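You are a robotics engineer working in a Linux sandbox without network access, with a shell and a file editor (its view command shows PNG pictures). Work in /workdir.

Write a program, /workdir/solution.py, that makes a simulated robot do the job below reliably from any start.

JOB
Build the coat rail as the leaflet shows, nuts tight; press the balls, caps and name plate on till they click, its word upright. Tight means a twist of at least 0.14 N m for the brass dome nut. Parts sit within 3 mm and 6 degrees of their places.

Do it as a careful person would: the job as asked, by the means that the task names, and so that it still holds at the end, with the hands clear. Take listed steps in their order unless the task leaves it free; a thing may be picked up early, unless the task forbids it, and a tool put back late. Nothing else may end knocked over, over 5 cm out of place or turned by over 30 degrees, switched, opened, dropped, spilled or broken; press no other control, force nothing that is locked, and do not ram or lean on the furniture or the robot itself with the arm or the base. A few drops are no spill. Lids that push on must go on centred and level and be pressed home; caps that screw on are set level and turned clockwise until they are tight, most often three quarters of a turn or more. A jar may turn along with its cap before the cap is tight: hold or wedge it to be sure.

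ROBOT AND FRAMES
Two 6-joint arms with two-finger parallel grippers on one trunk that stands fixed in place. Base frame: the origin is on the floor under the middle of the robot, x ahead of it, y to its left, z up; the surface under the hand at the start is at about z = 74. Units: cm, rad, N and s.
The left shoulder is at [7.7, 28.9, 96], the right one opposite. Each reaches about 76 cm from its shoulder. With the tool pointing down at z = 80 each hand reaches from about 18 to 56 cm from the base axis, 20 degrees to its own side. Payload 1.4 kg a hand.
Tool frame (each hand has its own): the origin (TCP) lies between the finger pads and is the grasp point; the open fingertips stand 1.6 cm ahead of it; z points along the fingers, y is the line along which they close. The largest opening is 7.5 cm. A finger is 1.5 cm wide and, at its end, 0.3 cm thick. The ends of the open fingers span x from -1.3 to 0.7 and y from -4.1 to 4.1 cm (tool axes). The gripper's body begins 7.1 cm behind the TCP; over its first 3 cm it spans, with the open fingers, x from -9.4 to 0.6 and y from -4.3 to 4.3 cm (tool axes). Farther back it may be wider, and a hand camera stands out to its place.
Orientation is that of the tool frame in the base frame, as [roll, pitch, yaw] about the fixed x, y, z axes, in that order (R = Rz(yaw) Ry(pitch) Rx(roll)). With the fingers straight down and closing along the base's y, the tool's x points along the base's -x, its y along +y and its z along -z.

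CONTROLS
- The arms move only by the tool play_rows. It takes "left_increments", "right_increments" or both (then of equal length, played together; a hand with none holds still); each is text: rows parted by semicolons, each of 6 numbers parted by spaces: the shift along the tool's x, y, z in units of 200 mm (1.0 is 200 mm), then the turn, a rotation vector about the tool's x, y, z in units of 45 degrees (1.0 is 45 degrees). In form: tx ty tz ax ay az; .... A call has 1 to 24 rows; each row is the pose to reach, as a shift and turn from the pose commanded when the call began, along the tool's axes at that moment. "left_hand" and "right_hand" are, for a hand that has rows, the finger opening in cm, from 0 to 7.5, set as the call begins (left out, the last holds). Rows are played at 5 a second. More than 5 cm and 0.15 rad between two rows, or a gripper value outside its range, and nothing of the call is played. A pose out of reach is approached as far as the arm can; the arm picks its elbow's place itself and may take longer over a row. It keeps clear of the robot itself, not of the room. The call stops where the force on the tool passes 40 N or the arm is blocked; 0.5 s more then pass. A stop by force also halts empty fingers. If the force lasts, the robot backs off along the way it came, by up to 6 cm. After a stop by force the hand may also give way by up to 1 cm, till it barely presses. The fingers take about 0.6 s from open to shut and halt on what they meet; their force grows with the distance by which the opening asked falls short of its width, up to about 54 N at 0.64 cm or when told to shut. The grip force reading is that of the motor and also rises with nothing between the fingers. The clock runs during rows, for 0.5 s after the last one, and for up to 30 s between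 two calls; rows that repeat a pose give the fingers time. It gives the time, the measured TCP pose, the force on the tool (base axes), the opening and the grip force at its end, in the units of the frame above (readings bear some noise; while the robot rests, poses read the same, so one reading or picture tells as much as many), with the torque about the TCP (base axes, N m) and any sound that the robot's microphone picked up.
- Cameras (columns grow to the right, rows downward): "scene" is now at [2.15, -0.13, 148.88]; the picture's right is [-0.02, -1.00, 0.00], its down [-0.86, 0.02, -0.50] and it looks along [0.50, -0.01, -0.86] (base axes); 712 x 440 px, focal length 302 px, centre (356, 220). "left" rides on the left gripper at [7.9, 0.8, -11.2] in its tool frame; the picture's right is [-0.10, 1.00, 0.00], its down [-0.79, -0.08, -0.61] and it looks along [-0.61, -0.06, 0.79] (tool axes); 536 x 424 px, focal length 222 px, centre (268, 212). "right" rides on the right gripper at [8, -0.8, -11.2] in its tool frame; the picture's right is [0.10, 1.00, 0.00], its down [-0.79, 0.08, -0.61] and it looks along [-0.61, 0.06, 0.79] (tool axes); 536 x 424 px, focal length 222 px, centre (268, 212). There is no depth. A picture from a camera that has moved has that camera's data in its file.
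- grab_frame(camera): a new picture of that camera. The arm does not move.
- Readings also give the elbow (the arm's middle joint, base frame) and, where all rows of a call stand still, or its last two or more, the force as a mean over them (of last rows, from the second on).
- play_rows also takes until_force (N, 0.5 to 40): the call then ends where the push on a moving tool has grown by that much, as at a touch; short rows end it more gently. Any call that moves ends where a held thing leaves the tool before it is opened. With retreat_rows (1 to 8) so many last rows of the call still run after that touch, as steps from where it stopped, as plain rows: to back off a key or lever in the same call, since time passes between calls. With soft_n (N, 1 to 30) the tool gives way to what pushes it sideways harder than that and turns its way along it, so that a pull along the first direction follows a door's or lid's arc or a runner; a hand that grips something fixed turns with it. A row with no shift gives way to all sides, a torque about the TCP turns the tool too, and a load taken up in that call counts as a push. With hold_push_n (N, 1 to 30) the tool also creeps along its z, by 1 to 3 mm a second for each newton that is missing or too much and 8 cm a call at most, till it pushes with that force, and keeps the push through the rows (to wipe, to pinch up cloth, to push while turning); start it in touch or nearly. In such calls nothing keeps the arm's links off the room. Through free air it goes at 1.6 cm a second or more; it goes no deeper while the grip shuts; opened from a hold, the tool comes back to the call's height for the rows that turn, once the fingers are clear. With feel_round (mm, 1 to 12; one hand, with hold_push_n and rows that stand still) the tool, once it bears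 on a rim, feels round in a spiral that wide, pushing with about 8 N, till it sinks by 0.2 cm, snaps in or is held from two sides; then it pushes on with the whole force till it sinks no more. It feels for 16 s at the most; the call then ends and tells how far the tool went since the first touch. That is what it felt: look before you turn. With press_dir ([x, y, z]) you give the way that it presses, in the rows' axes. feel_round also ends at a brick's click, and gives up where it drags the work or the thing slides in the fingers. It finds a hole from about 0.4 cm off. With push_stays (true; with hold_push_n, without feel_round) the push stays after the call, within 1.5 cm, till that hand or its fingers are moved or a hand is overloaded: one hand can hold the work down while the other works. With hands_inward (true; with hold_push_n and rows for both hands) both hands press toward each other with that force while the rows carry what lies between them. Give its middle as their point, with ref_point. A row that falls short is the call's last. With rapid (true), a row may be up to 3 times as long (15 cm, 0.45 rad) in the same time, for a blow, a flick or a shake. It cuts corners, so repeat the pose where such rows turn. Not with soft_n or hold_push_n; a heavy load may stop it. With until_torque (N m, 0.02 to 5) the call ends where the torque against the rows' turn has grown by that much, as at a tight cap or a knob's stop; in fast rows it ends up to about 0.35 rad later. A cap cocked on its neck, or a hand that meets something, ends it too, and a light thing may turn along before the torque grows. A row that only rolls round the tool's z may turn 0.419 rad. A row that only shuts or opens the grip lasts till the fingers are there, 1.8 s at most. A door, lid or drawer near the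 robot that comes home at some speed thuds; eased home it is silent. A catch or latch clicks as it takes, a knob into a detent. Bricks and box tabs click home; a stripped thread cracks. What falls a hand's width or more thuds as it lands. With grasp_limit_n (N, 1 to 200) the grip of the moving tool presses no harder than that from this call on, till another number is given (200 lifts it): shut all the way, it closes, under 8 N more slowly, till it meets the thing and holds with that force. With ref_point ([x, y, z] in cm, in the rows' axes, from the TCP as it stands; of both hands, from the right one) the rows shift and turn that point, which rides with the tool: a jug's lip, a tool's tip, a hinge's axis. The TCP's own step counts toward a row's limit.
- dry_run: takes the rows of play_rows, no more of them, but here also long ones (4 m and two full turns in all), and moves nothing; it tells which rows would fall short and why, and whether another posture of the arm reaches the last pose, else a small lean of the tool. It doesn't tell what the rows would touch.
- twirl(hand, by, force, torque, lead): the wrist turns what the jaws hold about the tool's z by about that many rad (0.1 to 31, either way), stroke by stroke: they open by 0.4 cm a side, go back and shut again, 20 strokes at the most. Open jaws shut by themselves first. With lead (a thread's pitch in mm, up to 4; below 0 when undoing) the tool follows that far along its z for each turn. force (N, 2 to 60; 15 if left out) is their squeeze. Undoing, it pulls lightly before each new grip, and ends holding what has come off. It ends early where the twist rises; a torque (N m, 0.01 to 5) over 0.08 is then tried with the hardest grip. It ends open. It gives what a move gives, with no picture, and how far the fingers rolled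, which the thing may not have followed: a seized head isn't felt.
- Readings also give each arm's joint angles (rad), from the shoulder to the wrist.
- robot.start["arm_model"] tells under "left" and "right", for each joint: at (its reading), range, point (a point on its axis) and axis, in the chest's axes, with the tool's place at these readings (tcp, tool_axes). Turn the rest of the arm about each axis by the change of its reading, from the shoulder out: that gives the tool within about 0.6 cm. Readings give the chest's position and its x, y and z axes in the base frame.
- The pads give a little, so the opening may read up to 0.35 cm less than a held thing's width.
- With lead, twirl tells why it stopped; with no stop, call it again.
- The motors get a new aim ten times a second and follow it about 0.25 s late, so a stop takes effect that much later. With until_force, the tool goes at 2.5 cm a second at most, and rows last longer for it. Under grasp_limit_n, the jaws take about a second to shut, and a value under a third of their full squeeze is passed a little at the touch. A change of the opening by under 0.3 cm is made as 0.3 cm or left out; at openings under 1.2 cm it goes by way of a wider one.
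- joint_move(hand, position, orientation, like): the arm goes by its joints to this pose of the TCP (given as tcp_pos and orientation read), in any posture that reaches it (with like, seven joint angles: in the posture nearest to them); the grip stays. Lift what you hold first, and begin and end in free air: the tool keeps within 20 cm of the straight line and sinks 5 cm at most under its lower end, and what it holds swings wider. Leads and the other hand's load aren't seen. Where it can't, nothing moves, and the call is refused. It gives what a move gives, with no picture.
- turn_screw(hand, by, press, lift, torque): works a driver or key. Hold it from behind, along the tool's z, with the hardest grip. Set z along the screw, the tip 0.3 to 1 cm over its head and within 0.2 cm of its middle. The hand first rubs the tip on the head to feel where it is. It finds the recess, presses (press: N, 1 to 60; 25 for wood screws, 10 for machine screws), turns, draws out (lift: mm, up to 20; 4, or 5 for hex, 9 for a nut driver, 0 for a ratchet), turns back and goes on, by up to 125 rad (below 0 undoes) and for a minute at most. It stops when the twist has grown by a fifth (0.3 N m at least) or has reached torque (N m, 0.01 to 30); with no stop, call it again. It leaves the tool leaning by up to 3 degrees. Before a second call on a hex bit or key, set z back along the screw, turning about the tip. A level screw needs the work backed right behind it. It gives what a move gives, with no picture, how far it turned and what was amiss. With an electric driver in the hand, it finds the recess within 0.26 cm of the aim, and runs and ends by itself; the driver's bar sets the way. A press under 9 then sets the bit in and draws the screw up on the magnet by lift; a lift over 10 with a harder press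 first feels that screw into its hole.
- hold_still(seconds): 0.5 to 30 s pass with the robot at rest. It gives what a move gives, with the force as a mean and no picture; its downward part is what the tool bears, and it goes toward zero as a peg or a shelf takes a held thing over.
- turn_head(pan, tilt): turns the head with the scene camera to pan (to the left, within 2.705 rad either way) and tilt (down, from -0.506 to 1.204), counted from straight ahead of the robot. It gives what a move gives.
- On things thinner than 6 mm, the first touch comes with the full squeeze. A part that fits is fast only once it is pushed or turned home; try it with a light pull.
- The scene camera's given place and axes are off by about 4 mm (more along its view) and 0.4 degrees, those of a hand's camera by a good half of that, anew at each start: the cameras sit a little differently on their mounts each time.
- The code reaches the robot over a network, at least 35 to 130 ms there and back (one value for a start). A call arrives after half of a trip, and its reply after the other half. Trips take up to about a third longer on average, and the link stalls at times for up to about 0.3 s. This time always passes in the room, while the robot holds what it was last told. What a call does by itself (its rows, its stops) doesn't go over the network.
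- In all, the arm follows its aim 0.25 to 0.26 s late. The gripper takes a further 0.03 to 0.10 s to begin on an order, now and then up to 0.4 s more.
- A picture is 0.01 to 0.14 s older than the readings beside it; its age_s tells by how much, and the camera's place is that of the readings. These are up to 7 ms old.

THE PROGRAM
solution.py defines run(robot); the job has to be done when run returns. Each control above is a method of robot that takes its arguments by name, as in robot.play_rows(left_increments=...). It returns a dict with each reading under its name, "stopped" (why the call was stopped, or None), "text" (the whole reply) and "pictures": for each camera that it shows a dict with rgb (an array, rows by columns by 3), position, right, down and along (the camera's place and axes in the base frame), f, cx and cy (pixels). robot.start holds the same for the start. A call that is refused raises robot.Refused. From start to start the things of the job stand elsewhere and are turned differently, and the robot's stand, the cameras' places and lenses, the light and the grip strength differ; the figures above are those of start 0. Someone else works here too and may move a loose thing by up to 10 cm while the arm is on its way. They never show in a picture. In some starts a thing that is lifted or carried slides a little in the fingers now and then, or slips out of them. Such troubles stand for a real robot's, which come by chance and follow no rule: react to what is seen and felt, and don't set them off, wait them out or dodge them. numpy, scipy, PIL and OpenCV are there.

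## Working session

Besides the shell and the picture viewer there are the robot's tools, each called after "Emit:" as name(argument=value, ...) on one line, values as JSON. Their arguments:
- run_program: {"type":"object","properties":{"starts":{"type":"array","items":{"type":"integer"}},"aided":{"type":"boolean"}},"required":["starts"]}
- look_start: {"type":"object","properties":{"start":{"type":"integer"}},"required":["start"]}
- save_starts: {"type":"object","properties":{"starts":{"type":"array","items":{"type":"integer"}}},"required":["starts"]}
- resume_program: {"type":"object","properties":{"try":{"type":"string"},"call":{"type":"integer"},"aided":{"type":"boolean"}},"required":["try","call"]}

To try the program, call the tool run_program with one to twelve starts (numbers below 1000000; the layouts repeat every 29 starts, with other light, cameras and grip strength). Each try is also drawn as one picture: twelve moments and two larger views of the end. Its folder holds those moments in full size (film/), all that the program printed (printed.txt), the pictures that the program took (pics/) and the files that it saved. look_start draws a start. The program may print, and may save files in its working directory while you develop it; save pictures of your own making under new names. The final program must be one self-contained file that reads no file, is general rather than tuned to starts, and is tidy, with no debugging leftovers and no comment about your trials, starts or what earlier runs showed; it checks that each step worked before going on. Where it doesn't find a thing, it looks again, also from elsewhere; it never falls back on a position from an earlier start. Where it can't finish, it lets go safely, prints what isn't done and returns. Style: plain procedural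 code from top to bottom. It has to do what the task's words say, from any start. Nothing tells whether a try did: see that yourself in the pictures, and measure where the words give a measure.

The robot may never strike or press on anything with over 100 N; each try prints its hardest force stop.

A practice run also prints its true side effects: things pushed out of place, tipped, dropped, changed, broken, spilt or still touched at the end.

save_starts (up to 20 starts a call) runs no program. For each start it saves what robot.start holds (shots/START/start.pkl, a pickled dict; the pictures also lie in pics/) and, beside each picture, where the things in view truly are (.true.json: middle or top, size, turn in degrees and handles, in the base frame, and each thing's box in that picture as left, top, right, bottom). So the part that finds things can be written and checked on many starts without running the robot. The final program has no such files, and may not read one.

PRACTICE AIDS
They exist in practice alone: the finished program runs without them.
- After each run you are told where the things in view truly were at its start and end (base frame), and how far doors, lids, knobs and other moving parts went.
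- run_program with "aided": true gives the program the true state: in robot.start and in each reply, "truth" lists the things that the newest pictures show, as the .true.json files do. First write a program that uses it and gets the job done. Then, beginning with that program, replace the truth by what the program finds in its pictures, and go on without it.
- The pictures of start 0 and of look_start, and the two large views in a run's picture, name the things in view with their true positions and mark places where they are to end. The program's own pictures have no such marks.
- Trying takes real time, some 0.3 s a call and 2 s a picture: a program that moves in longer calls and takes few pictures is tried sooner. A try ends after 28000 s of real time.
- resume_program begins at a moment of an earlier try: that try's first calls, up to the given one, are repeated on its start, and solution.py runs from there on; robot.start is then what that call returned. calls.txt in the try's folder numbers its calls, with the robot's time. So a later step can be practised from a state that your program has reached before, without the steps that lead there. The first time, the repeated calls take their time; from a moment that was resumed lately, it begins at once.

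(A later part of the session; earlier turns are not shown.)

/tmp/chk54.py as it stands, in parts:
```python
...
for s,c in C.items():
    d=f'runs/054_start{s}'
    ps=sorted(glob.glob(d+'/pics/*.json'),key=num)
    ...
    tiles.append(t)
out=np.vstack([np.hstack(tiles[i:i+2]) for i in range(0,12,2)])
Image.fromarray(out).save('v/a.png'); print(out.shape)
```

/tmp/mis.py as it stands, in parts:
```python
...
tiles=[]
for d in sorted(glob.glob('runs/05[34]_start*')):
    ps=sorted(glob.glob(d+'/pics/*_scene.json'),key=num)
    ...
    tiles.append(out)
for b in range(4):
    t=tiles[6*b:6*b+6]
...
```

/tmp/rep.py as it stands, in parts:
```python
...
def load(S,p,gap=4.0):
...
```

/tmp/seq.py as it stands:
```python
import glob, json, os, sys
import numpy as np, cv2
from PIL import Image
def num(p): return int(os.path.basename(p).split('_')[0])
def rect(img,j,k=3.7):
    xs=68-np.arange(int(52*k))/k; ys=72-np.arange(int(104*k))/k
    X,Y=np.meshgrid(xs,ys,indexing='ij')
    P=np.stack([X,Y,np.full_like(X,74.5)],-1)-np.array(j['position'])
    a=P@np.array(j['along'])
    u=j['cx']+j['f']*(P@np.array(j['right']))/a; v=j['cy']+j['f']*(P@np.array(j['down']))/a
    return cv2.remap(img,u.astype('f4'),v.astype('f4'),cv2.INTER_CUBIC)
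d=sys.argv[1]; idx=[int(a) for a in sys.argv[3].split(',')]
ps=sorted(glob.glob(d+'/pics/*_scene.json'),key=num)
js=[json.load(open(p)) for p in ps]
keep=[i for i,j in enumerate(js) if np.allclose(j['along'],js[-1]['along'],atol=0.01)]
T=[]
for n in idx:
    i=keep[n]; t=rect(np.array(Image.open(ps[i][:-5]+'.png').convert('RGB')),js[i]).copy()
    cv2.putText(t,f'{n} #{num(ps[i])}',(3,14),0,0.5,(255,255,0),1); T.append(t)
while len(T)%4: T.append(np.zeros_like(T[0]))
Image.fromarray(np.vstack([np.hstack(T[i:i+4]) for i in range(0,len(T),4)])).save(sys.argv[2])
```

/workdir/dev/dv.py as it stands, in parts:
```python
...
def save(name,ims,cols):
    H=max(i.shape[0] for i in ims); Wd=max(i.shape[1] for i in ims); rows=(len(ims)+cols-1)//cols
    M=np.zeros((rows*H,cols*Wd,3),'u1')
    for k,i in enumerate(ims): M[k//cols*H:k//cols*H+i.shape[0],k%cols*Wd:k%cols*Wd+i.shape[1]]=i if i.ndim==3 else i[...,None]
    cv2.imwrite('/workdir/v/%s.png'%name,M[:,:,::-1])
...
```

Emit:
run_program(starts=[653,663,654,662,661,655,651,645,640,641,657])

```text
start 653: the program ran to its end; ended at 2605 s after 1621 calls; force stops 0; side effects: none; picture: runs/055_start653/film.png
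truly, at the start (base frame, cm): red back plate middle [25.3, 24.3, 75.7], turned -90.0 degrees; swan neck hook middle [57.1, 48.9, 77.3], turned 93.0 degrees; yellow back plate middle [25.2, 38.3, 75.7], turned -90.0 degrees; swan neck hook middle [28.9, 49.9, 77.3], turned 70.0 degrees; green back plate middle [25.3, 17.3, 75.7], turned -90.0 degrees; swan neck hook middle [39.4, 53.1, 77.3], turned 72.0 degrees; blue back plate middle [25.3, 31.3, 75.7], turned -90.0 degrees; swan neck hook middle [63.4, 53.8, 77.3], turned 98.0 degrees; brass dome nut middle [53.7, 11.3, 74.9], turned -41.0 degrees; white ball middle [31.4, 0.9, 75.0], turned 6.0 degrees; brass dome nut middle [57.3, -17.4, 74.9], turned 138.0 degrees; white ball middle [39.6, -27.0, 75.0], turned -119.0 degrees; brass dome nut middle [38.1, -19.2, 75.7], turned 26.0 degrees; white ball middle [57.0, -1.6, 75.0], turned 63.0 degrees; brass dome nut middle [25.3, 22.8, 76.7], turned 148.0 degrees; white ball middle [39.3, -5.5, 75.1], turned -176.0 degrees
truly, at the end (base frame, cm): red back plate middle [44.6, 34.6, 76.8], turned -90.0 degrees; swan neck hook middle [43.1, 34.6, 80.3], turned -90.0 degrees; yellow back plate middle [44.6, 26.6, 76.8], turned -90.0 degrees; swan neck hook middle [43.1, 13.5, 80.3], turned -90.0 degrees; green back plate middle [44.6, 13.5, 76.8], turned -90.0 degrees; swan neck hook middle [43.1, 26.6, 80.3], turned -90.0 degrees; blue back plate middle [44.6, 5.5, 76.8], turned -90.0 degrees; swan neck hook middle [43.1, 5.6, 80.3], turned -91.0 degrees; brass dome nut middle [45.8, 34.5, 78.3], turned 63.0 degrees; white ball middle [41.5, 34.6, 84.0], turned 179.0 degrees; brass dome nut middle [45.8, 26.5, 78.3], turned -6.0 degrees; white ball middle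 [41.5, 13.5, 84.0], turned 40.0 degrees; brass dome nut middle [45.8, 13.5, 78.3], turned 35.0 degrees; white ball middle [41.5, 5.6, 84.0], turned 74.0 degrees; brass dome nut middle [45.8, 5.5, 78.3], turned -40.0 degrees; white ball middle [41.5, 26.6, 84.0], turned 54.0 degrees
The coat rail is built.

start 663: the program ran to its end; ended at 2461 s after 1592 calls; force stops 0; side effects: none; picture: runs/055_start663/film.png
truly, at the start (base frame, cm): red back plate middle [37.2, 28.7, 75.7], turned -96.0 degrees; swan neck hook middle [44.2, 64.8, 77.3], turned -100.0 degrees; yellow back plate middle [38.8, 42.6, 75.7], turned -97.0 degrees; swan neck hook middle [73.7, 54.5, 77.3], turned -44.0 degrees; green back plate middle [36.4, 21.7, 75.7], turned -97.0 degrees; swan neck hook middle [44.3, 54.7, 77.3], turned 62.0 degrees; blue back plate middle [38.0, 35.6, 75.7], turned -97.0 degrees; swan neck hook middle [61.4, 47.2, 77.3], turned -87.0 degrees; brass dome nut middle [39.5, 28.0, 76.7], turned 69.0 degrees; white ball middle [56.8, -4.9, 75.0], turned -95.0 degrees; brass dome nut middle [43.9, -29.5, 74.8], turned -45.0 degrees; white ball middle [32.2, 8.6, 75.0], turned 121.0 degrees; brass dome nut middle [55.7, -30.8, 74.9], turned 6.0 degrees; white ball middle [33.5, -15.0, 75.0], turned 90.0 degrees; brass dome nut middle [68.4, -13.6, 74.9], turned 30.0 degrees; white ball middle [45.9, -4.7, 75.0], turned 5.0 degrees
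truly, at the end (base frame, cm): red back plate middle [54.7, 34.5, 76.8], turned -91.0 degrees; swan neck hook middle [53.1, 5.5, 80.3], turned -87.0 degrees; yellow back plate middle [54.7, 26.6, 76.8], turned -90.0 degrees; swan neck hook middle [53.1, 13.5, 80.3], turned -91.0 degrees; green back plate middle [54.7, 13.6, 76.8], turned -88.0 degrees; swan neck hook middle [53.1, 26.5, 80.3], turned -90.0 degrees; blue back plate middle [54.7, 5.5, 76.8], turned -88.0 degrees; swan neck hook middle [53.1, 34.5, 80.3], turned -88.0 degrees; brass dome nut middle [55.8, 34.5, 78.3], turned 32.0 degrees; white ball middle [51.5, 13.6, 84.0], turned -125.0 degrees; brass dome nut middle [55.8, 5.5, 78.3], turned -31.0 degrees; white ball middle [51.5, 34.5, 84.0], turned 161.0 degrees; brass dome nut middle [55.8, 13.5, 78.3], turned 53.0 degrees; white ball middle [51.5, 5.4, 84.0], turned 97.0 degrees; brass dome nut middle [55.8, 26.5, 78.3], turned 152.0 degrees; white ball middle [51.5, 26.5, 84.0], turned 6.0 degrees
The coat rail is built.

start 654: the program ran to its end; ended at 2392 s after 1462 calls; force stops 0; side effects: none; picture: runs/055_start654/film.png
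truly, at the start (base frame, cm): red back plate middle [31.2, 21.0, 75.7], turned -101.0 degrees; swan neck hook middle [42.7, 58.6, 77.3], turned 155.0 degrees; yellow back plate middle [33.9, 34.8, 75.7], turned -101.0 degrees; swan neck hook middle [59.2, 57.1, 77.3], turned 110.0 degrees; green back plate middle [29.9, 14.2, 75.7], turned -101.0 degrees; blue back plate middle [32.5, 27.9, 75.7], turned -101.0 degrees; swan neck hook middle [29.6, 55.4, 77.3], turned -162.0 degrees; brass dome nut middle [30.5, 15.3, 76.7], turned -10.0 degrees; white ball middle [57.9, 5.2, 75.0], turned 55.0 degrees; brass dome nut middle [27.3, -2.4, 74.9], turned -175.0 degrees; white ball middle [50.1, -1.9, 75.0], turned 115.0 degrees; brass dome nut middle [61.4, -12.8, 74.9], turned 98.0 degrees; white ball middle [33.3, 3.5, 75.0], turned -112.0 degrees; brass dome nut middle [36.2, -19.1, 75.7], turned 73.0 degrees; white ball middle [34.7, -23.6, 75.0], turned -114.0 degrees; copper cover cap middle [49.9, -17.4, 76.3], turned -91.0 degrees
truly, at the end (base frame, cm): red back plate middle [49.6, 39.6, 76.8], turned -90.0 degrees; swan neck hook middle [48.1, 31.5, 80.3], turned -91.0 degrees; yellow back plate middle [49.7, 31.5, 76.8], turned -90.0 degrees; swan neck hook middle [48.1, 39.5, 80.3], turned -91.0 degrees; green back plate middle [49.7, 18.5, 76.8], turned -90.0 degrees; swan neck hook middle [48.1, 10.5, 80.3], turned -91.0 degrees; blue back plate middle [49.7, 10.6, 76.8], turned -90.0 degrees; swan neck hook middle [48.2, 18.5, 80.3], turned -90.0 degrees; brass dome nut middle [50.8, 10.5, 78.3], turned 17.0 degrees; white ball middle [46.5, 39.5, 84.0], turned 25.0 degrees; brass dome nut middle [50.9, 39.5, 78.3], turned -152.0 degrees;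 white ball middle [46.6, 18.5, 84.0], turned 165.0 degrees; brass dome nut middle [50.9, 31.5, 78.3], turned -1.0 degrees; white ball middle [46.5, 31.6, 84.0], turned -21.0 degrees; brass dome nut middle [50.8, 18.5, 78.3], turned -7.0 degrees; white ball middle [46.5, 10.6, 84.0], turned -175.0 degrees
The coat rail is built.

start 662: the program ran to its end; ended at 2479 s after 1535 calls; force stops 0; side effects: none; picture: runs/055_start662/film.png
truly, at the start (base frame, cm): red back plate middle [27.0, 24.9, 75.7], turned -97.0 degrees; swan neck hook middle [54.5, 36.4, 77.3], turned 176.0 degrees; yellow back plate middle [28.7, 38.8, 75.7], turned -97.0 degrees; swan neck hook middle [23.9, 53.7, 77.3], turned -174.0 degrees; green back plate middle [26.2, 17.9, 75.7], turned -97.0 degrees; swan neck hook middle [47.3, 52.9, 77.3], turned -99.0 degrees; blue back plate middle [27.9, 31.8, 75.7], turned -97.0 degrees; swan neck hook middle [43.6, 63.0, 77.3], turned -75.0 degrees; brass dome nut middle [28.4, -3.8, 74.9], turned 127.0 degrees; white ball middle [58.1, -15.2, 75.0], turned 27.0 degrees; brass dome nut middle [20.7, 6.7, 74.9], turned 8.0 degrees; white ball middle [46.8, -29.3, 75.0], turned -67.0 degrees; brass dome nut middle [26.7, -20.3, 74.9], turned -78.0 degrees; white ball middle [30.4, 23.0, 76.9], turned -143.0 degrees; brass dome nut middle [24.7, 23.0, 76.6], turned 180.0 degrees; white ball middle [54.6, -9.4, 75.0], turned 89.0 degrees
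truly, at the end (base frame, cm): red back plate middle [44.6, 34.4, 76.8], turned -90.0 degrees; swan neck hook middle [43.2, 26.4, 80.3], turned -89.0 degrees; yellow back plate middle [44.6, 26.4, 76.8], turned -90.0 degrees; swan neck hook middle [43.1, 13.4, 80.3], turned -90.0 degrees; green back plate middle [44.6, 13.4, 76.8], turned -90.0 degrees; swan neck hook middle [43.1, 34.4, 80.3], turned -90.0 degrees; blue back plate middle [44.6, 5.4, 76.8], turned -90.0 degrees; swan neck hook middle [43.1, 5.5, 80.3], turned -91.0 degrees; brass dome nut middle [45.8, 26.5, 78.3], turned -27.0 degrees; white ball middle [41.5, 13.4, 84.0], turned 95.0 degrees; brass dome nut middle [45.8, 34.5, 78.3], turned 96.0 degrees; white ball middle [41.5, 5.5, 84.0], turned -36.0 degrees; brass dome nut middle [45.8, 13.5, 78.3], turned -136.0 degrees; white ball middle [41.5, 34.4, 84.0], turned -172.0 degrees; white ball middle [41.5, 26.4, 84.0], turned 49.0 degrees; copper cover cap middle [44.0, 0.8, 77.2], turned -70.0 degrees
The coat rail is built.

start 661: the program ran to its end; ended at 2551 s after 1623 calls; force stops 4, the hardest at 51 N; side effects: none; picture: runs/055_start661/film.png
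truly, at the start (base frame, cm): red back plate middle [32.8, 24.6, 75.7], turned -88.0 degrees; swan neck hook middle [46.5, 55.4, 77.3], turned -159.0 degrees; yellow back plate middle [32.3, 38.6, 75.7], turned -88.0 degrees; swan neck hook middle [56.6, 61.6, 77.3], turned 72.0 degrees; green back plate middle [33.1, 17.6, 75.7], turned -88.0 degrees; swan neck hook middle [32.5, 50.8, 77.3], turned -142.0 degrees; blue back plate middle [32.6, 31.6, 75.7], turned -88.0 degrees; swan neck hook middle [59.2, 42.0, 77.3], turned -30.0 degrees; brass dome nut middle [34.1, -2.8, 74.8], turned 9.0 degrees; white ball middle [27.0, -14.1, 75.0], turned -62.0 degrees; brass dome nut middle [35.6, 13.8, 76.3], turned -176.0 degrees; white ball middle [37.4, 1.9, 75.0], turned -121.0 degrees; brass dome nut middle [46.6, -10.6, 75.7], turned 26.0 degrees; white ball middle [61.0, 0.7, 75.0], turned -107.0 degrees; brass dome nut middle [49.2, -23.5, 74.9], turned -134.0 degrees; white ball middle [63.2, -4.5, 75.0], turned 41.0 degrees
truly, at the end (base frame, cm): red back plate middle [49.7, 39.6, 76.8], turned -90.0 degrees; swan neck hook middle [48.2, 39.5, 80.3], turned -90.0 degrees; yellow back plate middle [49.7, 31.6, 76.8], turned -90.0 degrees; swan neck hook middle [48.2, 18.5, 80.3], turned -91.0 degrees; green back plate middle [49.6, 18.5, 76.8], turned -90.0 degrees; swan neck hook middle [48.2, 31.6, 80.3], turned -92.0 degrees; blue back plate middle [49.6, 10.5, 76.8], turned -90.0 degrees; swan neck hook middle [48.1, 10.5, 80.3], turned -90.0 degrees; brass dome nut middle [50.8, 18.5, 78.3], turned 25.0 degrees; white ball middle [46.5, 10.5, 84.0], turned 88.0 degrees; brass dome nut middle [50.8, 31.5, 78.3], turned -94.0 degrees; white ball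 middle [46.6, 39.5, 84.0], turned -50.0 degrees; white ball middle [46.6, 31.7, 84.0], turned -138.0 degrees; brass dome nut middle [50.8, 39.5, 78.3], turned -38.0 degrees; white ball middle [46.6, 18.5, 84.0], turned 129.0 degrees; copper cover cap middle [49.0, 5.8, 77.2], turned -113.0 degrees
The coat rail is built.

start 655: the program ran to its end; ended at 2258 s after 1447 calls; force stops 0; side effects: none; picture: runs/055_start655/film.png
truly, at the start (base frame, cm): red back plate middle [34.6, 12.3, 75.7], turned -93.0 degrees; yellow back plate middle [35.3, 26.3, 75.7], turned -93.0 degrees; swan neck hook middle [32.2, 41.3, 77.3], turned -13.0 degrees; green back plate middle [34.2, 5.4, 75.7], turned -93.0 degrees; swan neck hook middle [39.7, 42.6, 77.3], turned 176.0 degrees; blue back plate middle [34.9, 19.3, 75.7], turned -93.0 degrees; swan neck hook middle [44.6, 51.1, 77.3], turned 99.0 degrees; brass dome nut middle [31.2, -7.3, 74.9], turned 155.0 degrees; white ball middle [26.5, -10.3, 75.0], turned -19.0 degrees; brass dome nut middle [43.6, -18.8, 75.7], turned -31.0 degrees; white ball middle [31.3, -17.0, 75.0], turned -155.0 degrees; brass dome nut middle [52.9, -9.7, 74.9], turned -11.0 degrees; white ball middle [43.2, -10.2, 75.0], turned 110.0 degrees; brass dome nut middle [24.5, 2.7, 74.9], turned -35.0 degrees; white ball middle [36.4, 2.5, 76.6], turned -75.0 degrees; copper cover cap middle [51.0, -25.1, 76.3], turned -86.0 degrees
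truly, at the end (base frame, cm): red back plate middle [49.7, 29.5, 76.8], turned -90.0 degrees; swan neck hook middle [48.1, 0.6, 80.3], turned -90.0 degrees; yellow back plate middle [49.6, 21.5, 76.8], turned -91.0 degrees; swan neck hook middle [48.2, 21.5, 80.3], turned -91.0 degrees; green back plate middle [49.6, 8.5, 76.8], turned -90.0 degrees; swan neck hook middle [48.2, 29.5, 80.3], turned -90.0 degrees; blue back plate middle [49.6, 0.6, 76.8], turned -90.0 degrees; swan neck hook middle [48.1, 8.5, 80.3], turned -91.0 degrees; brass dome nut middle [50.8, 8.5, 78.3], turned -176.0 degrees; white ball middle [46.5, 8.5, 84.0], turned 110.0 degrees; brass dome nut middle [50.8, 0.5, 78.3], turned 8.0 degrees; white ball middle [46.5, 0.6, 84.0], turned -115.0 degrees; brass dome nut middle [50.8, 21.5, 78.3], turned 149.0 degrees; white ball middle [46.5, 21.6, 84.0], turned -161.0 degrees; brass dome nut middle [50.8, 29.5, 78.3], turned 96.0 degrees; white ball middle [46.6, 29.5, 84.0], turned 43.0 degrees
The coat rail is built.

start 651: the program ran to its end; ended at 2349 s after 1444 calls; force stops 0; side effects: none; picture: runs/055_start651/film.png
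truly, at the start (base frame, cm): red back plate middle [30.9, 21.3, 75.7], turned -89.0 degrees; swan neck hook middle [39.3, 45.0, 77.3], turned 164.0 degrees; yellow back plate middle [30.6, 35.3, 75.7], turned -89.0 degrees; green back plate middle [31.0, 14.3, 75.7], turned -89.0 degrees; swan neck hook middle [70.0, 53.3, 77.3], turned -84.0 degrees; blue back plate middle [30.7, 28.3, 75.7], turned -89.0 degrees; swan neck hook middle [47.5, 55.6, 77.3], turned 19.0 degrees; brass dome nut middle [36.3, 12.9, 75.1], turned -46.0 degrees; white ball middle [36.4, -30.7, 75.0], turned 10.0 degrees; brass dome nut middle [26.1, -4.8, 74.9], turned -23.0 degrees; white ball middle [34.4, -0.2, 75.0], turned 111.0 degrees; brass dome nut middle [36.4, 3.9, 74.9], turned -169.0 degrees; white ball middle [29.6, 2.4, 75.0], turned 25.0 degrees; brass dome nut middle [47.1, -4.4, 75.3], turned -160.0 degrees; white ball middle [34.6, -16.3, 75.9], turned 40.0 degrees; copper cover cap middle [43.2, -23.3, 76.3], turned -90.0 degrees
truly, at the end (base frame, cm): red back plate middle [49.6, 34.6, 76.8], turned -90.0 degrees; swan neck hook middle [48.1, 34.5, 80.3], turned -89.0 degrees; yellow back plate middle [49.6, 26.5, 76.8], turned -91.0 degrees; swan neck hook middle [48.1, 5.6, 80.3], turned -91.0 degrees; green back plate middle [49.6, 13.5, 76.8], turned -90.0 degrees; swan neck hook middle [48.1, 13.5, 80.3], turned -90.0 degrees; blue back plate middle [49.6, 5.6, 76.8], turned -90.0 degrees; swan neck hook middle [48.1, 26.5, 80.3], turned -89.0 degrees; brass dome nut middle [50.8, 34.5, 78.3], turned 32.0 degrees; white ball middle [46.5, 5.6, 84.0], turned -1.0 degrees; brass dome nut middle [50.8, 5.5, 78.3], turned 124.0 degrees; white ball middle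 [46.5, 26.5, 84.0], turned -168.0 degrees; brass dome nut middle [50.8, 26.5, 78.3], turned -92.0 degrees; white ball middle [46.4, 34.5, 84.0], turned 125.0 degrees; brass dome nut middle [50.8, 13.5, 78.3], turned 6.0 degrees; white ball middle [46.4, 13.5, 84.0], turned 131.0 degrees
The coat rail is built.

start 645: the program ran to its end; ended at 2336 s after 1468 calls; force stops 0; side effects: none; picture: runs/055_start645/film.png
truly, at the start (base frame, cm): red back plate middle [28.5, 17.9, 75.7], turned -92.0 degrees; swan neck hook middle [25.1, 44.2, 77.3], turned -77.0 degrees; yellow back plate middle [28.9, 31.9, 75.7], turned -92.0 degrees; green back plate middle [28.2, 10.9, 75.7], turned -92.0 degrees; blue back plate middle [28.7, 24.9, 75.7], turned -92.0 degrees; swan neck hook middle [69.2, 56.2, 77.3], turned -119.0 degrees; brass dome nut middle [57.6, 5.0, 74.9], turned 109.0 degrees; white ball middle [38.3, -25.3, 75.0], turned -137.0 degrees; brass dome nut middle [44.2, -22.6, 74.9], turned -114.0 degrees; white ball middle [30.1, -6.1, 75.0], turned -49.0 degrees; brass dome nut middle [53.9, -15.6, 75.7], turned 78.0 degrees; white ball middle [40.2, -8.1, 76.0], turned 111.0 degrees; brass dome nut middle [28.9, 15.0, 75.4], turned 144.0 degrees; white ball middle [57.9, -1.9, 75.0], turned -68.0 degrees; copper cover cap middle [46.1, -15.3, 76.3], turned -87.0 degrees; copper cover cap middle [51.2, -3.8, 76.3], turned -87.0 degrees
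truly, at the end (base frame, cm): red back plate middle [44.6, 39.5, 76.8], turned -90.0 degrees; swan neck hook middle [43.1, 39.5, 80.3], turned -89.0 degrees; yellow back plate middle [44.7, 31.4, 76.8], turned -90.0 degrees; swan neck hook middle [43.1, 18.5, 80.3], turned -90.0 degrees; green back plate middle [44.6, 18.4, 76.8], turned -90.0 degrees; swan neck hook middle [43.1, 10.5, 80.3], turned -89.0 degrees; blue back plate middle [44.6, 10.4, 76.8], turned -90.0 degrees; swan neck hook middle [43.2, 31.5, 80.3], turned -91.0 degrees; brass dome nut middle [45.8, 31.5, 78.3], turned -106.0 degrees; white ball middle [41.5, 10.5, 84.0], turned 133.0 degrees; white ball middle [41.6, 31.5, 84.0], turned -59.0 degrees; brass dome nut middle [45.8, 18.5, 78.3], turned -33.0 degrees; white ball middle [41.5, 18.5, 84.0], turned -104.0 degrees; brass dome nut middle [45.8, 39.5, 78.3], turned 65.0 degrees; white ball middle [41.5, 39.5, 84.0], turned -120.0 degrees; copper cover cap middle [44.0, 5.8, 77.2], turned 71.0 degrees
The coat rail is built.

start 640: the program ran to its end; ended at 2382 s after 1520 calls; force stops 0; side effects: none; picture: runs/055_start640/film.png
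truly, at the start (base frame, cm): red back plate middle [27.7, 26.7, 75.7], turned -91.0 degrees; swan neck hook middle [64.2, 68.9, 77.3], turned -170.0 degrees; yellow back plate middle [27.9, 40.7, 75.7], turned -91.0 degrees; swan neck hook middle [44.0, 61.0, 77.3], turned -21.0 degrees; green back plate middle [27.6, 19.7, 75.7], turned -91.0 degrees; swan neck hook middle [29.0, 49.3, 77.3], turned -85.0 degrees; blue back plate middle [27.8, 33.7, 75.7], turned -91.0 degrees; swan neck hook middle [55.1, 66.6, 77.3], turned -78.0 degrees; brass dome nut middle [34.4, -11.3, 74.9], turned -39.0 degrees; white ball middle [27.2, -4.1, 75.0], turned 124.0 degrees; brass dome nut middle [19.1, 21.9, 74.9], turned -130.0 degrees; white ball middle [31.1, 5.0, 75.1], turned 64.0 degrees; brass dome nut middle [25.5, 0.9, 74.9], turned -132.0 degrees; white ball middle [44.8, -7.3, 76.0], turned 173.0 degrees; brass dome nut middle [52.9, -5.5, 75.7], turned 98.0 degrees; white ball middle [21.0, -3.1, 75.0], turned 64.0 degrees
truly, at the end (base frame, cm): red back plate middle [44.6, 44.6, 76.8], turned -90.0 degrees; swan neck hook middle [43.2, 15.5, 80.3], turned -90.0 degrees; yellow back plate middle [44.6, 36.5, 76.8], turned -90.0 degrees; swan neck hook middle [43.1, 44.5, 80.3], turned -91.0 degrees; green back plate middle [44.6, 23.5, 76.8], turned -90.0 degrees; swan neck hook middle [43.1, 36.5, 80.3], turned -91.0 degrees; blue back plate middle [44.6, 15.5, 76.8], turned -90.0 degrees; swan neck hook middle [43.2, 23.5, 80.3], turned -90.0 degrees; brass dome nut middle [45.8, 36.5, 78.3], turned -18.0 degrees; white ball middle [41.5, 36.5, 84.0], turned -96.0 degrees; white ball middle [41.5, 44.5, 84.0], turned -165.0 degrees; brass dome nut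 middle [45.8, 44.5, 78.3], turned -9.0 degrees; white ball middle [41.6, 23.5, 84.0], turned 62.0 degrees; brass dome nut middle [45.8, 23.5, 78.3], turned 99.0 degrees; white ball middle [41.5, 15.5, 84.0], turned -37.0 degrees; copper cover cap middle [44.0, 10.8, 77.2], turned 30.0 degrees
The coat rail is built.

start 641: the program ran to its end; ended at 2317 s after 1518 calls; force stops 0; side effects: none; picture: runs/055_start641/film.png
truly, at the start (base frame, cm): red back plate middle [34.4, 26.1, 75.7], turned -92.0 degrees; swan neck hook middle [35.0, 58.3, 77.3], turned -82.0 degrees; yellow back plate middle [34.9, 40.1, 75.7], turned -92.0 degrees; swan neck hook middle [41.0, 67.9, 77.3], turned -158.0 degrees; green back plate middle [34.2, 19.1, 75.7], turned -92.0 degrees; swan neck hook middle [31.9, 49.9, 77.3], turned -58.0 degrees; blue back plate middle [34.6, 33.1, 75.7], turned -92.0 degrees; swan neck hook middle [58.8, 57.7, 77.3], turned 3.0 degrees; brass dome nut middle [36.3, -23.3, 74.9], turned 174.0 degrees; white ball middle [26.6, -5.3, 75.0], turned -32.0 degrees; brass dome nut middle [44.9, -2.3, 75.7], turned 127.0 degrees; white ball middle [51.3, -21.5, 75.0], turned 38.0 degrees; brass dome nut middle [30.6, 5.4, 74.9], turned -149.0 degrees; white ball middle [59.1, 24.7, 75.0], turned 120.0 degrees; brass dome nut middle [31.1, 0.1, 74.9], turned -44.0 degrees; white ball middle [59.1, 10.1, 75.0], turned -117.0 degrees
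truly, at the end (base frame, cm): red back plate middle [49.6, 39.5, 76.8], turned -92.0 degrees; swan neck hook middle [48.1, 18.5, 80.3], turned -90.0 degrees; yellow back plate middle [49.7, 31.5, 76.8], turned -89.0 degrees; swan neck hook middle [48.1, 10.6, 80.3], turned -92.0 degrees; green back plate middle [49.7, 18.6, 76.8], turned -90.0 degrees; swan neck hook middle [48.1, 31.5, 80.3], turned -90.0 degrees; blue back plate middle [49.7, 10.5, 76.8], turned -89.0 degrees; swan neck hook middle [48.2, 39.5, 80.3], turned -90.0 degrees; brass dome nut middle [50.8, 10.5, 78.3], turned -126.0 degrees; white ball middle [46.6, 39.5, 84.0], turned 107.0 degrees; brass dome nut middle [50.8, 31.5, 78.3], turned -158.0 degrees; white ball middle [46.5, 10.6, 84.0], turned 17.0 degrees; brass dome nut middle [50.9, 39.5, 78.3], turned -49.0 degrees; white ball middle [46.5, 18.5, 84.0], turned 131.0 degrees; brass dome nut middle [50.8, 18.5, 78.3], turned 22.0 degrees; white ball middle [46.5, 31.5, 84.0], turned -100.0 degrees
The coat rail is built.

start 657: the program ran to its end; ended at 2607 s after 1612 calls; force stops 0; side effects: none; picture: runs/055_start657/film.png
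truly, at the start (base frame, cm): red back plate middle [33.3, 18.2, 75.7], turned -81.0 degrees; yellow back plate middle [31.0, 32.0, 75.7], turned -81.0 degrees; swan neck hook middle [42.1, 49.1, 77.3], turned 101.0 degrees; green back plate middle [34.4, 11.3, 75.7], turned -81.0 degrees; swan neck hook middle [67.7, 40.0, 77.3], turned 6.0 degrees; blue back plate middle [32.1, 25.1, 75.7], turned -81.0 degrees; brass dome nut middle [27.5, -15.1, 74.9], turned -46.0 degrees; white ball middle [26.1, 0.3, 75.0], turned 150.0 degrees; brass dome nut middle [39.1, 15.0, 75.1], turned -161.0 degrees; white ball middle [58.5, -24.3, 75.9], turned 116.0 degrees; brass dome nut middle [54.2, -26.1, 75.7], turned -25.0 degrees; white ball middle [35.4, -3.3, 75.0], turned 76.0 degrees; brass dome nut middle [61.6, 3.4, 74.9], turned -91.0 degrees; white ball middle [37.4, 4.9, 75.0], turned -43.0 degrees; copper cover cap middle [50.0, -29.0, 76.3], turned -92.0 degrees; copper cover cap middle [56.1, -18.0, 76.3], turned -92.0 degrees
truly, at the end (base frame, cm): red back plate middle [49.6, 29.5, 76.8], turned -90.0 degrees; swan neck hook middle [48.1, 0.5, 80.3], turned -90.0 degrees; yellow back plate middle [49.6, 21.5, 76.8], turned -90.0 degrees; swan neck hook middle [48.1, 8.5, 80.3], turned -90.0 degrees; green back plate middle [49.6, 8.5, 76.8], turned -90.0 degrees; swan neck hook middle [48.2, 29.6, 80.3], turned -90.0 degrees; blue back plate middle [49.6, 0.5, 76.8], turned -90.0 degrees; swan neck hook middle [48.1, 21.6, 80.3], turned -92.0 degrees; brass dome nut middle [50.8, 21.5, 78.3], turned 144.0 degrees; white ball middle [46.4, 8.5, 84.0], turned -150.0 degrees; brass dome nut middle [50.8, 29.5, 78.3], turned -60.0 degrees; white ball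 middle [46.5, 0.5, 84.0], turned -54.0 degrees; white ball middle [46.5, 21.6, 84.0], turned 175.0 degrees; brass dome nut middle [50.8, 0.5, 78.3], turned -176.0 degrees; white ball middle [46.5, 29.5, 84.0], turned 37.0 degrees; copper cover cap middle [49.0, -4.2, 77.2], turned 37.0 degrees
The coat rail is built.
```

```bash
cd /workdir; cmp solution.py dev/final_055.py && echo same; sed -e 's/^C=.*/C={653:(44,20),663:(54,20),654:(49,25),662:(44,20),661:(49,25),655:(49,15),651:(49,20),645:(44,25),640:(44,30),641:(49,25),657:(49,15)}/' -e 's/054_start/055_start/' -e 's/^out=np.vstack/tiles.append(0*tiles[0])\nout=np.vstack/' /tmp/chk54.py > /tmp/chk55.py; python3 /tmp/chk55.py
cat > /tmp/nut4.py <<'EOF'
import glob, json, os
import numpy as np, cv2
from PIL import Image
def num(p): return int(os.path.basename(p).split('_')[0])
T=[]
for s,P in {662:(45.8,5.5),661:(50.8,10.5),645:(45.8,10.5),640:(45.8,15.5),657:(50.8,8.5)}.items():
    ps=[p for p in sorted(glob.glob(f'runs/055_start{s}/pics/*.json'),key=num) if 'scene' not in p][-45:]
    c=[]
    for p in ps:
        j=json.load(open(p)); d=np.array([*P,78.3])-j['position']; a=d@j['along']
        u,v=j['cx']+j['f']*(d@j['right'])/a,j['cy']+j['f']*(d@j['down'])/a
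        if a>3 and 50<u<486 and 45<v<200: c.append((np.linalg.norm(d)+12*abs(d[2])/np.linalg.norm(d),p,u,v))
    row=[]
    for _,p,u,v in sorted(c)[:4]:
        im=np.array(Image.open(p[:-5]+'.png').convert('RGB')); t=cv2.resize(cv2.getRectSubPix(im,(150,110),(u,v)),(300,220),interpolation=cv2.INTER_CUBIC)
        cv2.putText(t,f'{s} {num(p)}',(3,16),0,0.55,(255,255,0),2); row.append(t)
    row+=[np.zeros((220,300,3),'u1')]*(4-len(row)); T.append(np.hstack(row))
Image.fromarray(np.vstack(T)).save('v/b.png')
EOF
python3 /tmp/nut4.py; sed -e "s/05\[34\]_start/055_start/" -e 's/^for b in range(4):/tiles.append(0*tiles[0])\nfor b in range(2):/' /tmp/mis.py > /tmp/mis5.py; python3 /tmp/mis5.py; cut -d' ' -f4- runs/055_start661/calls.txt | sort | uniq -c
```

```text
same
(1080, 1284, 3)
    468 grab_frame
      1 hold_still
   1153 play_rows
      1 turn_head
```

View /workdir/v/a.png

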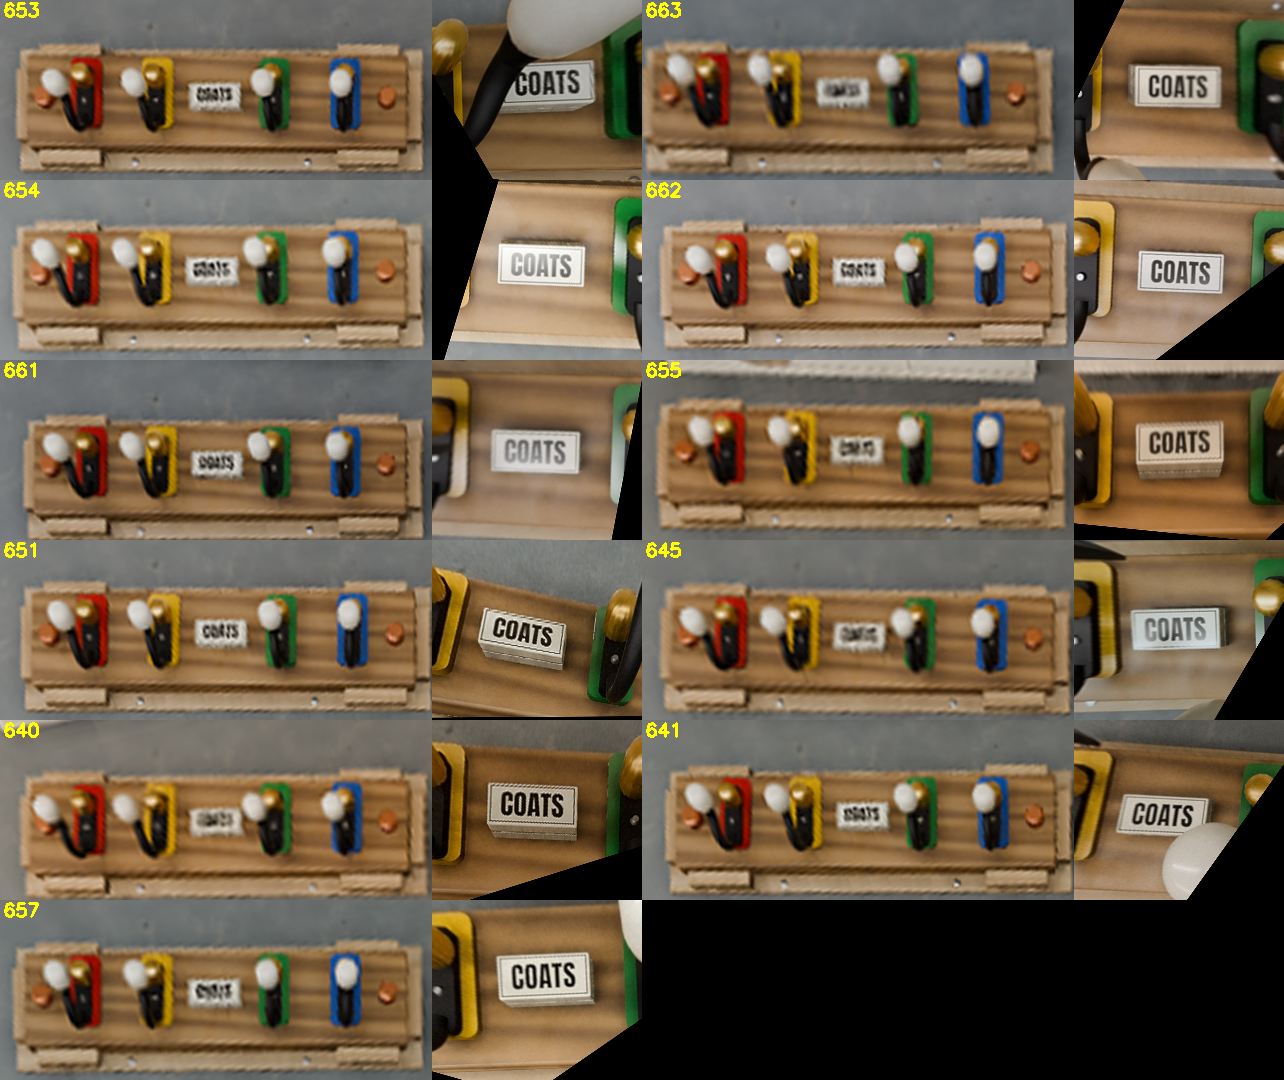

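View /workdir/v/b.png

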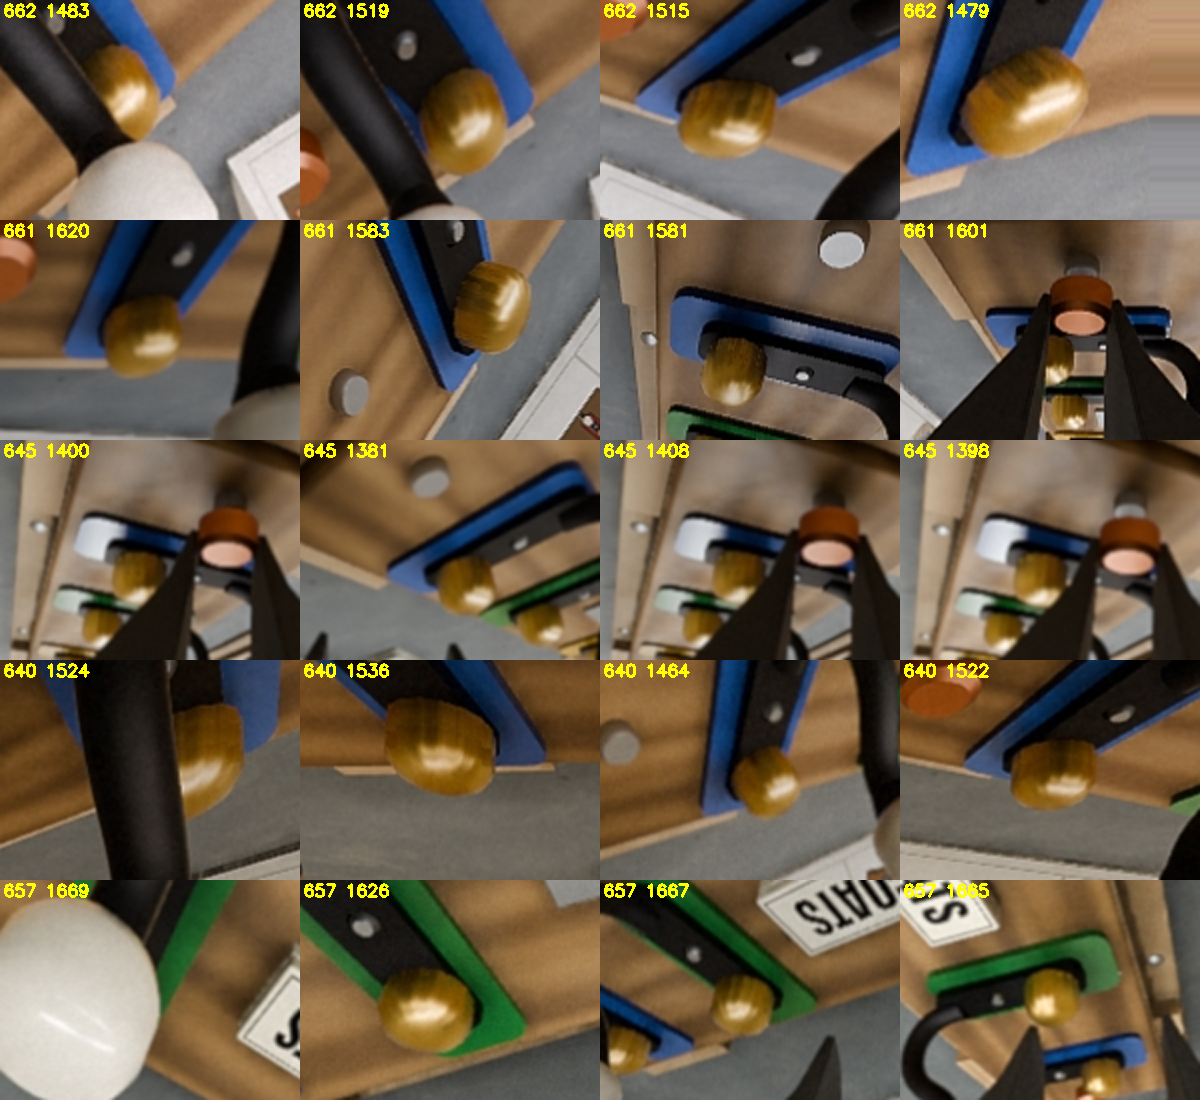

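View /workdir/v/mis0.png

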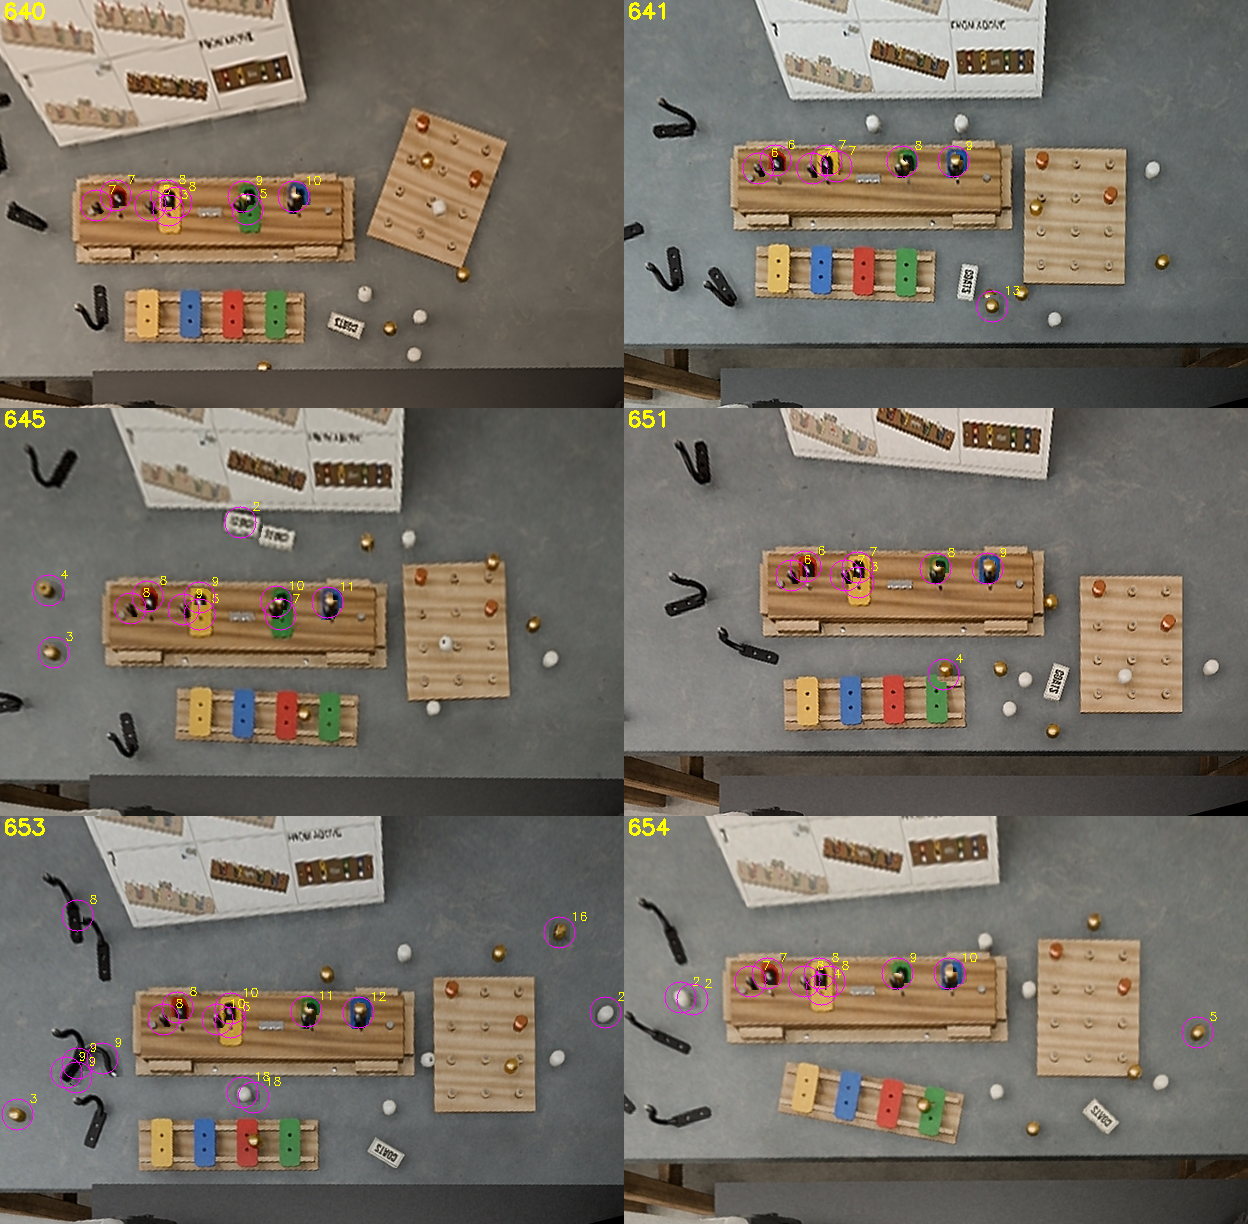

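View /workdir/v/mis1.png

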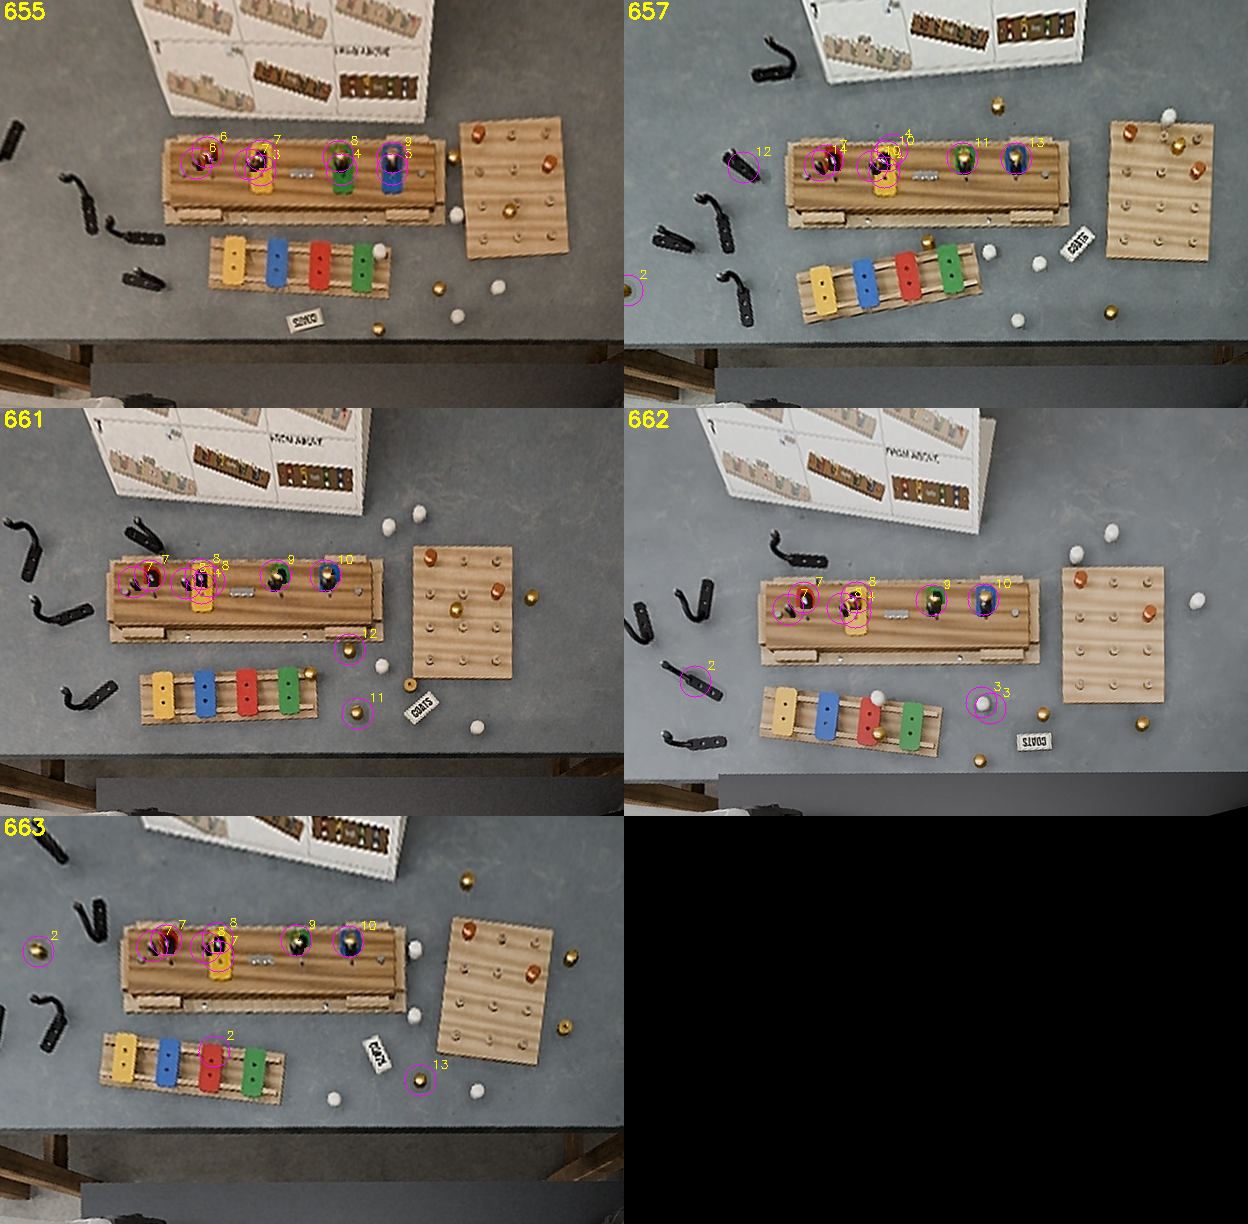

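```bash
cd /workdir; cat > /tmp/cap.py <<'EOF'
import glob, json, os
import numpy as np, cv2
from PIL import Image
def num(p): return int(os.path.basename(p).split('_')[0])
s=663;P=(54.0,39.2,77.2)
ps=[p for p in sorted(glob.glob(f'runs/055_start{s}/pics/*.json'),key=num) if 'scene' not in p][-40:]
c=[]
for p in ps:
    j=json.load(open(p)); d=np.array(P)-j['position']; a=d@j['along']
    u,v=j['cx']+j['f']*(d@j['right'])/a,j['cy']+j['f']*(d@j['down'])/a
    if a>3 and 15<u<520 and 15<v<410 and (v<200 or u<140 or u>410): c.append((-num(p),p,u,v))
row=[]
for _,p,u,v in sorted(c)[:4]:
    im=np.array(Image.open(p[:-5]+'.png').convert('RGB')); t=cv2.resize(cv2.getRectSubPix(im,(150,150),(u,v)),(300,300),interpolation=cv2.INTER_CUBIC)
    cv2.putText(t,f'{s} {num(p)}/{num(ps[-1])}',(3,16),0,0.55,(255,255,0),2); row.append(t)
f=np.array(Image.open(sorted(glob.glob(f'runs/055_start{s}/film/*.png'))[-1]).convert('RGB'))
row.append(cv2.resize(f[110:230,220:380],(400,300),interpolation=cv2.INTER_CUBIC))
Image.fromarray(np.hstack(row)).save('v/a.png')
EOF
python3 /tmp/cap.py; python3 /tmp/seq.py runs/055_start661 v/b.png 0,1,2,6,9,10,11,12,13,14,15,16,17,18,19,20; for d in runs/055_*; do echo "$d head pics: $(ls $d/pics/*_scene.png | wc -l) at $(ls $d/pics/*_scene.png | xargs -n1 basename | cut -d_ -f1 | sort -n | tr '\n' ' ')"; done; grep -c "" runs/055_start661/calls.txt; grep -i "stop\|force" runs/055_start661/calls.txt | head; grep -nE "open\(|pickle|import " solution.py
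```

```text
runs/055_start640 head pics: 22 at 000 006 085 143 197 237 291 345 396 449 502 579 666 763 908 1064 1170 1221 1298 1388 1456 1526 
runs/055_start641 head pics: 23 at 000 006 085 149 219 273 326 403 455 514 594 710 824 939 987 1114 1166 1215 1268 1322 1376 1429 1521 
runs/055_start645 head pics: 24 at 000 006 085 098 128 213 266 323 376 428 510 563 616 742 833 938 1043 1110 1160 1267 1321 1371 1433 1448 
runs/055_start651 head pics: 21 at 000 006 164 220 275 331 405 477 529 604 663 770 863 978 1120 1170 1223 1277 1331 1396 1446 
runs/055_start653 head pics: 26 at 000 006 090 117 143 239 296 358 409 483 507 587 640 724 838 945 1059 1089 1200 1234 1284 1384 1440 1492 1549 1603 
runs/055_start654 head pics: 22 at 000 006 087 114 168 223 317 370 444 527 602 675 761 868 972 1088 1138 1192 1244 1301 1364 1463 
runs/055_start655 head pics: 21 at 000 006 089 145 200 266 324 380 439 524 579 663 809 907 1045 1131 1184 1241 1297 1360 1420 
runs/055_start657 head pics: 26 at 000 006 090 119 177 234 289 354 441 465 500 587 659 690 748 853 950 1059 1200 1252 1307 1360 1410 1493 1555 1617 
runs/055_start661 head pics: 28 at 000 006 085 112 178 251 322 387 442 493 567 629 679 709 742 768 877 967 1020 1146 1260 1312 1364 1429 1459 1511 1573 1627 
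runs/055_start662 head pics: 22 at 000 006 091 120 264 318 373 434 485 558 635 686 793 877 987 1149 1206 1300 1360 1414 1470 1522 
runs/055_start663 head pics: 23 at 000 006 084 147 210 265 319 385 438 516 599 652 760 870 923 1035 1229 1282 1340 1393 1464 1537 1596 
1623
9:import re
10:from contextlib import suppress
11:from types import SimpleNamespace
13:import cv2
14:import numpy as np
15:from scipy import ndimage, sparse
16:from scipy.spatial.transform import Rotation
```

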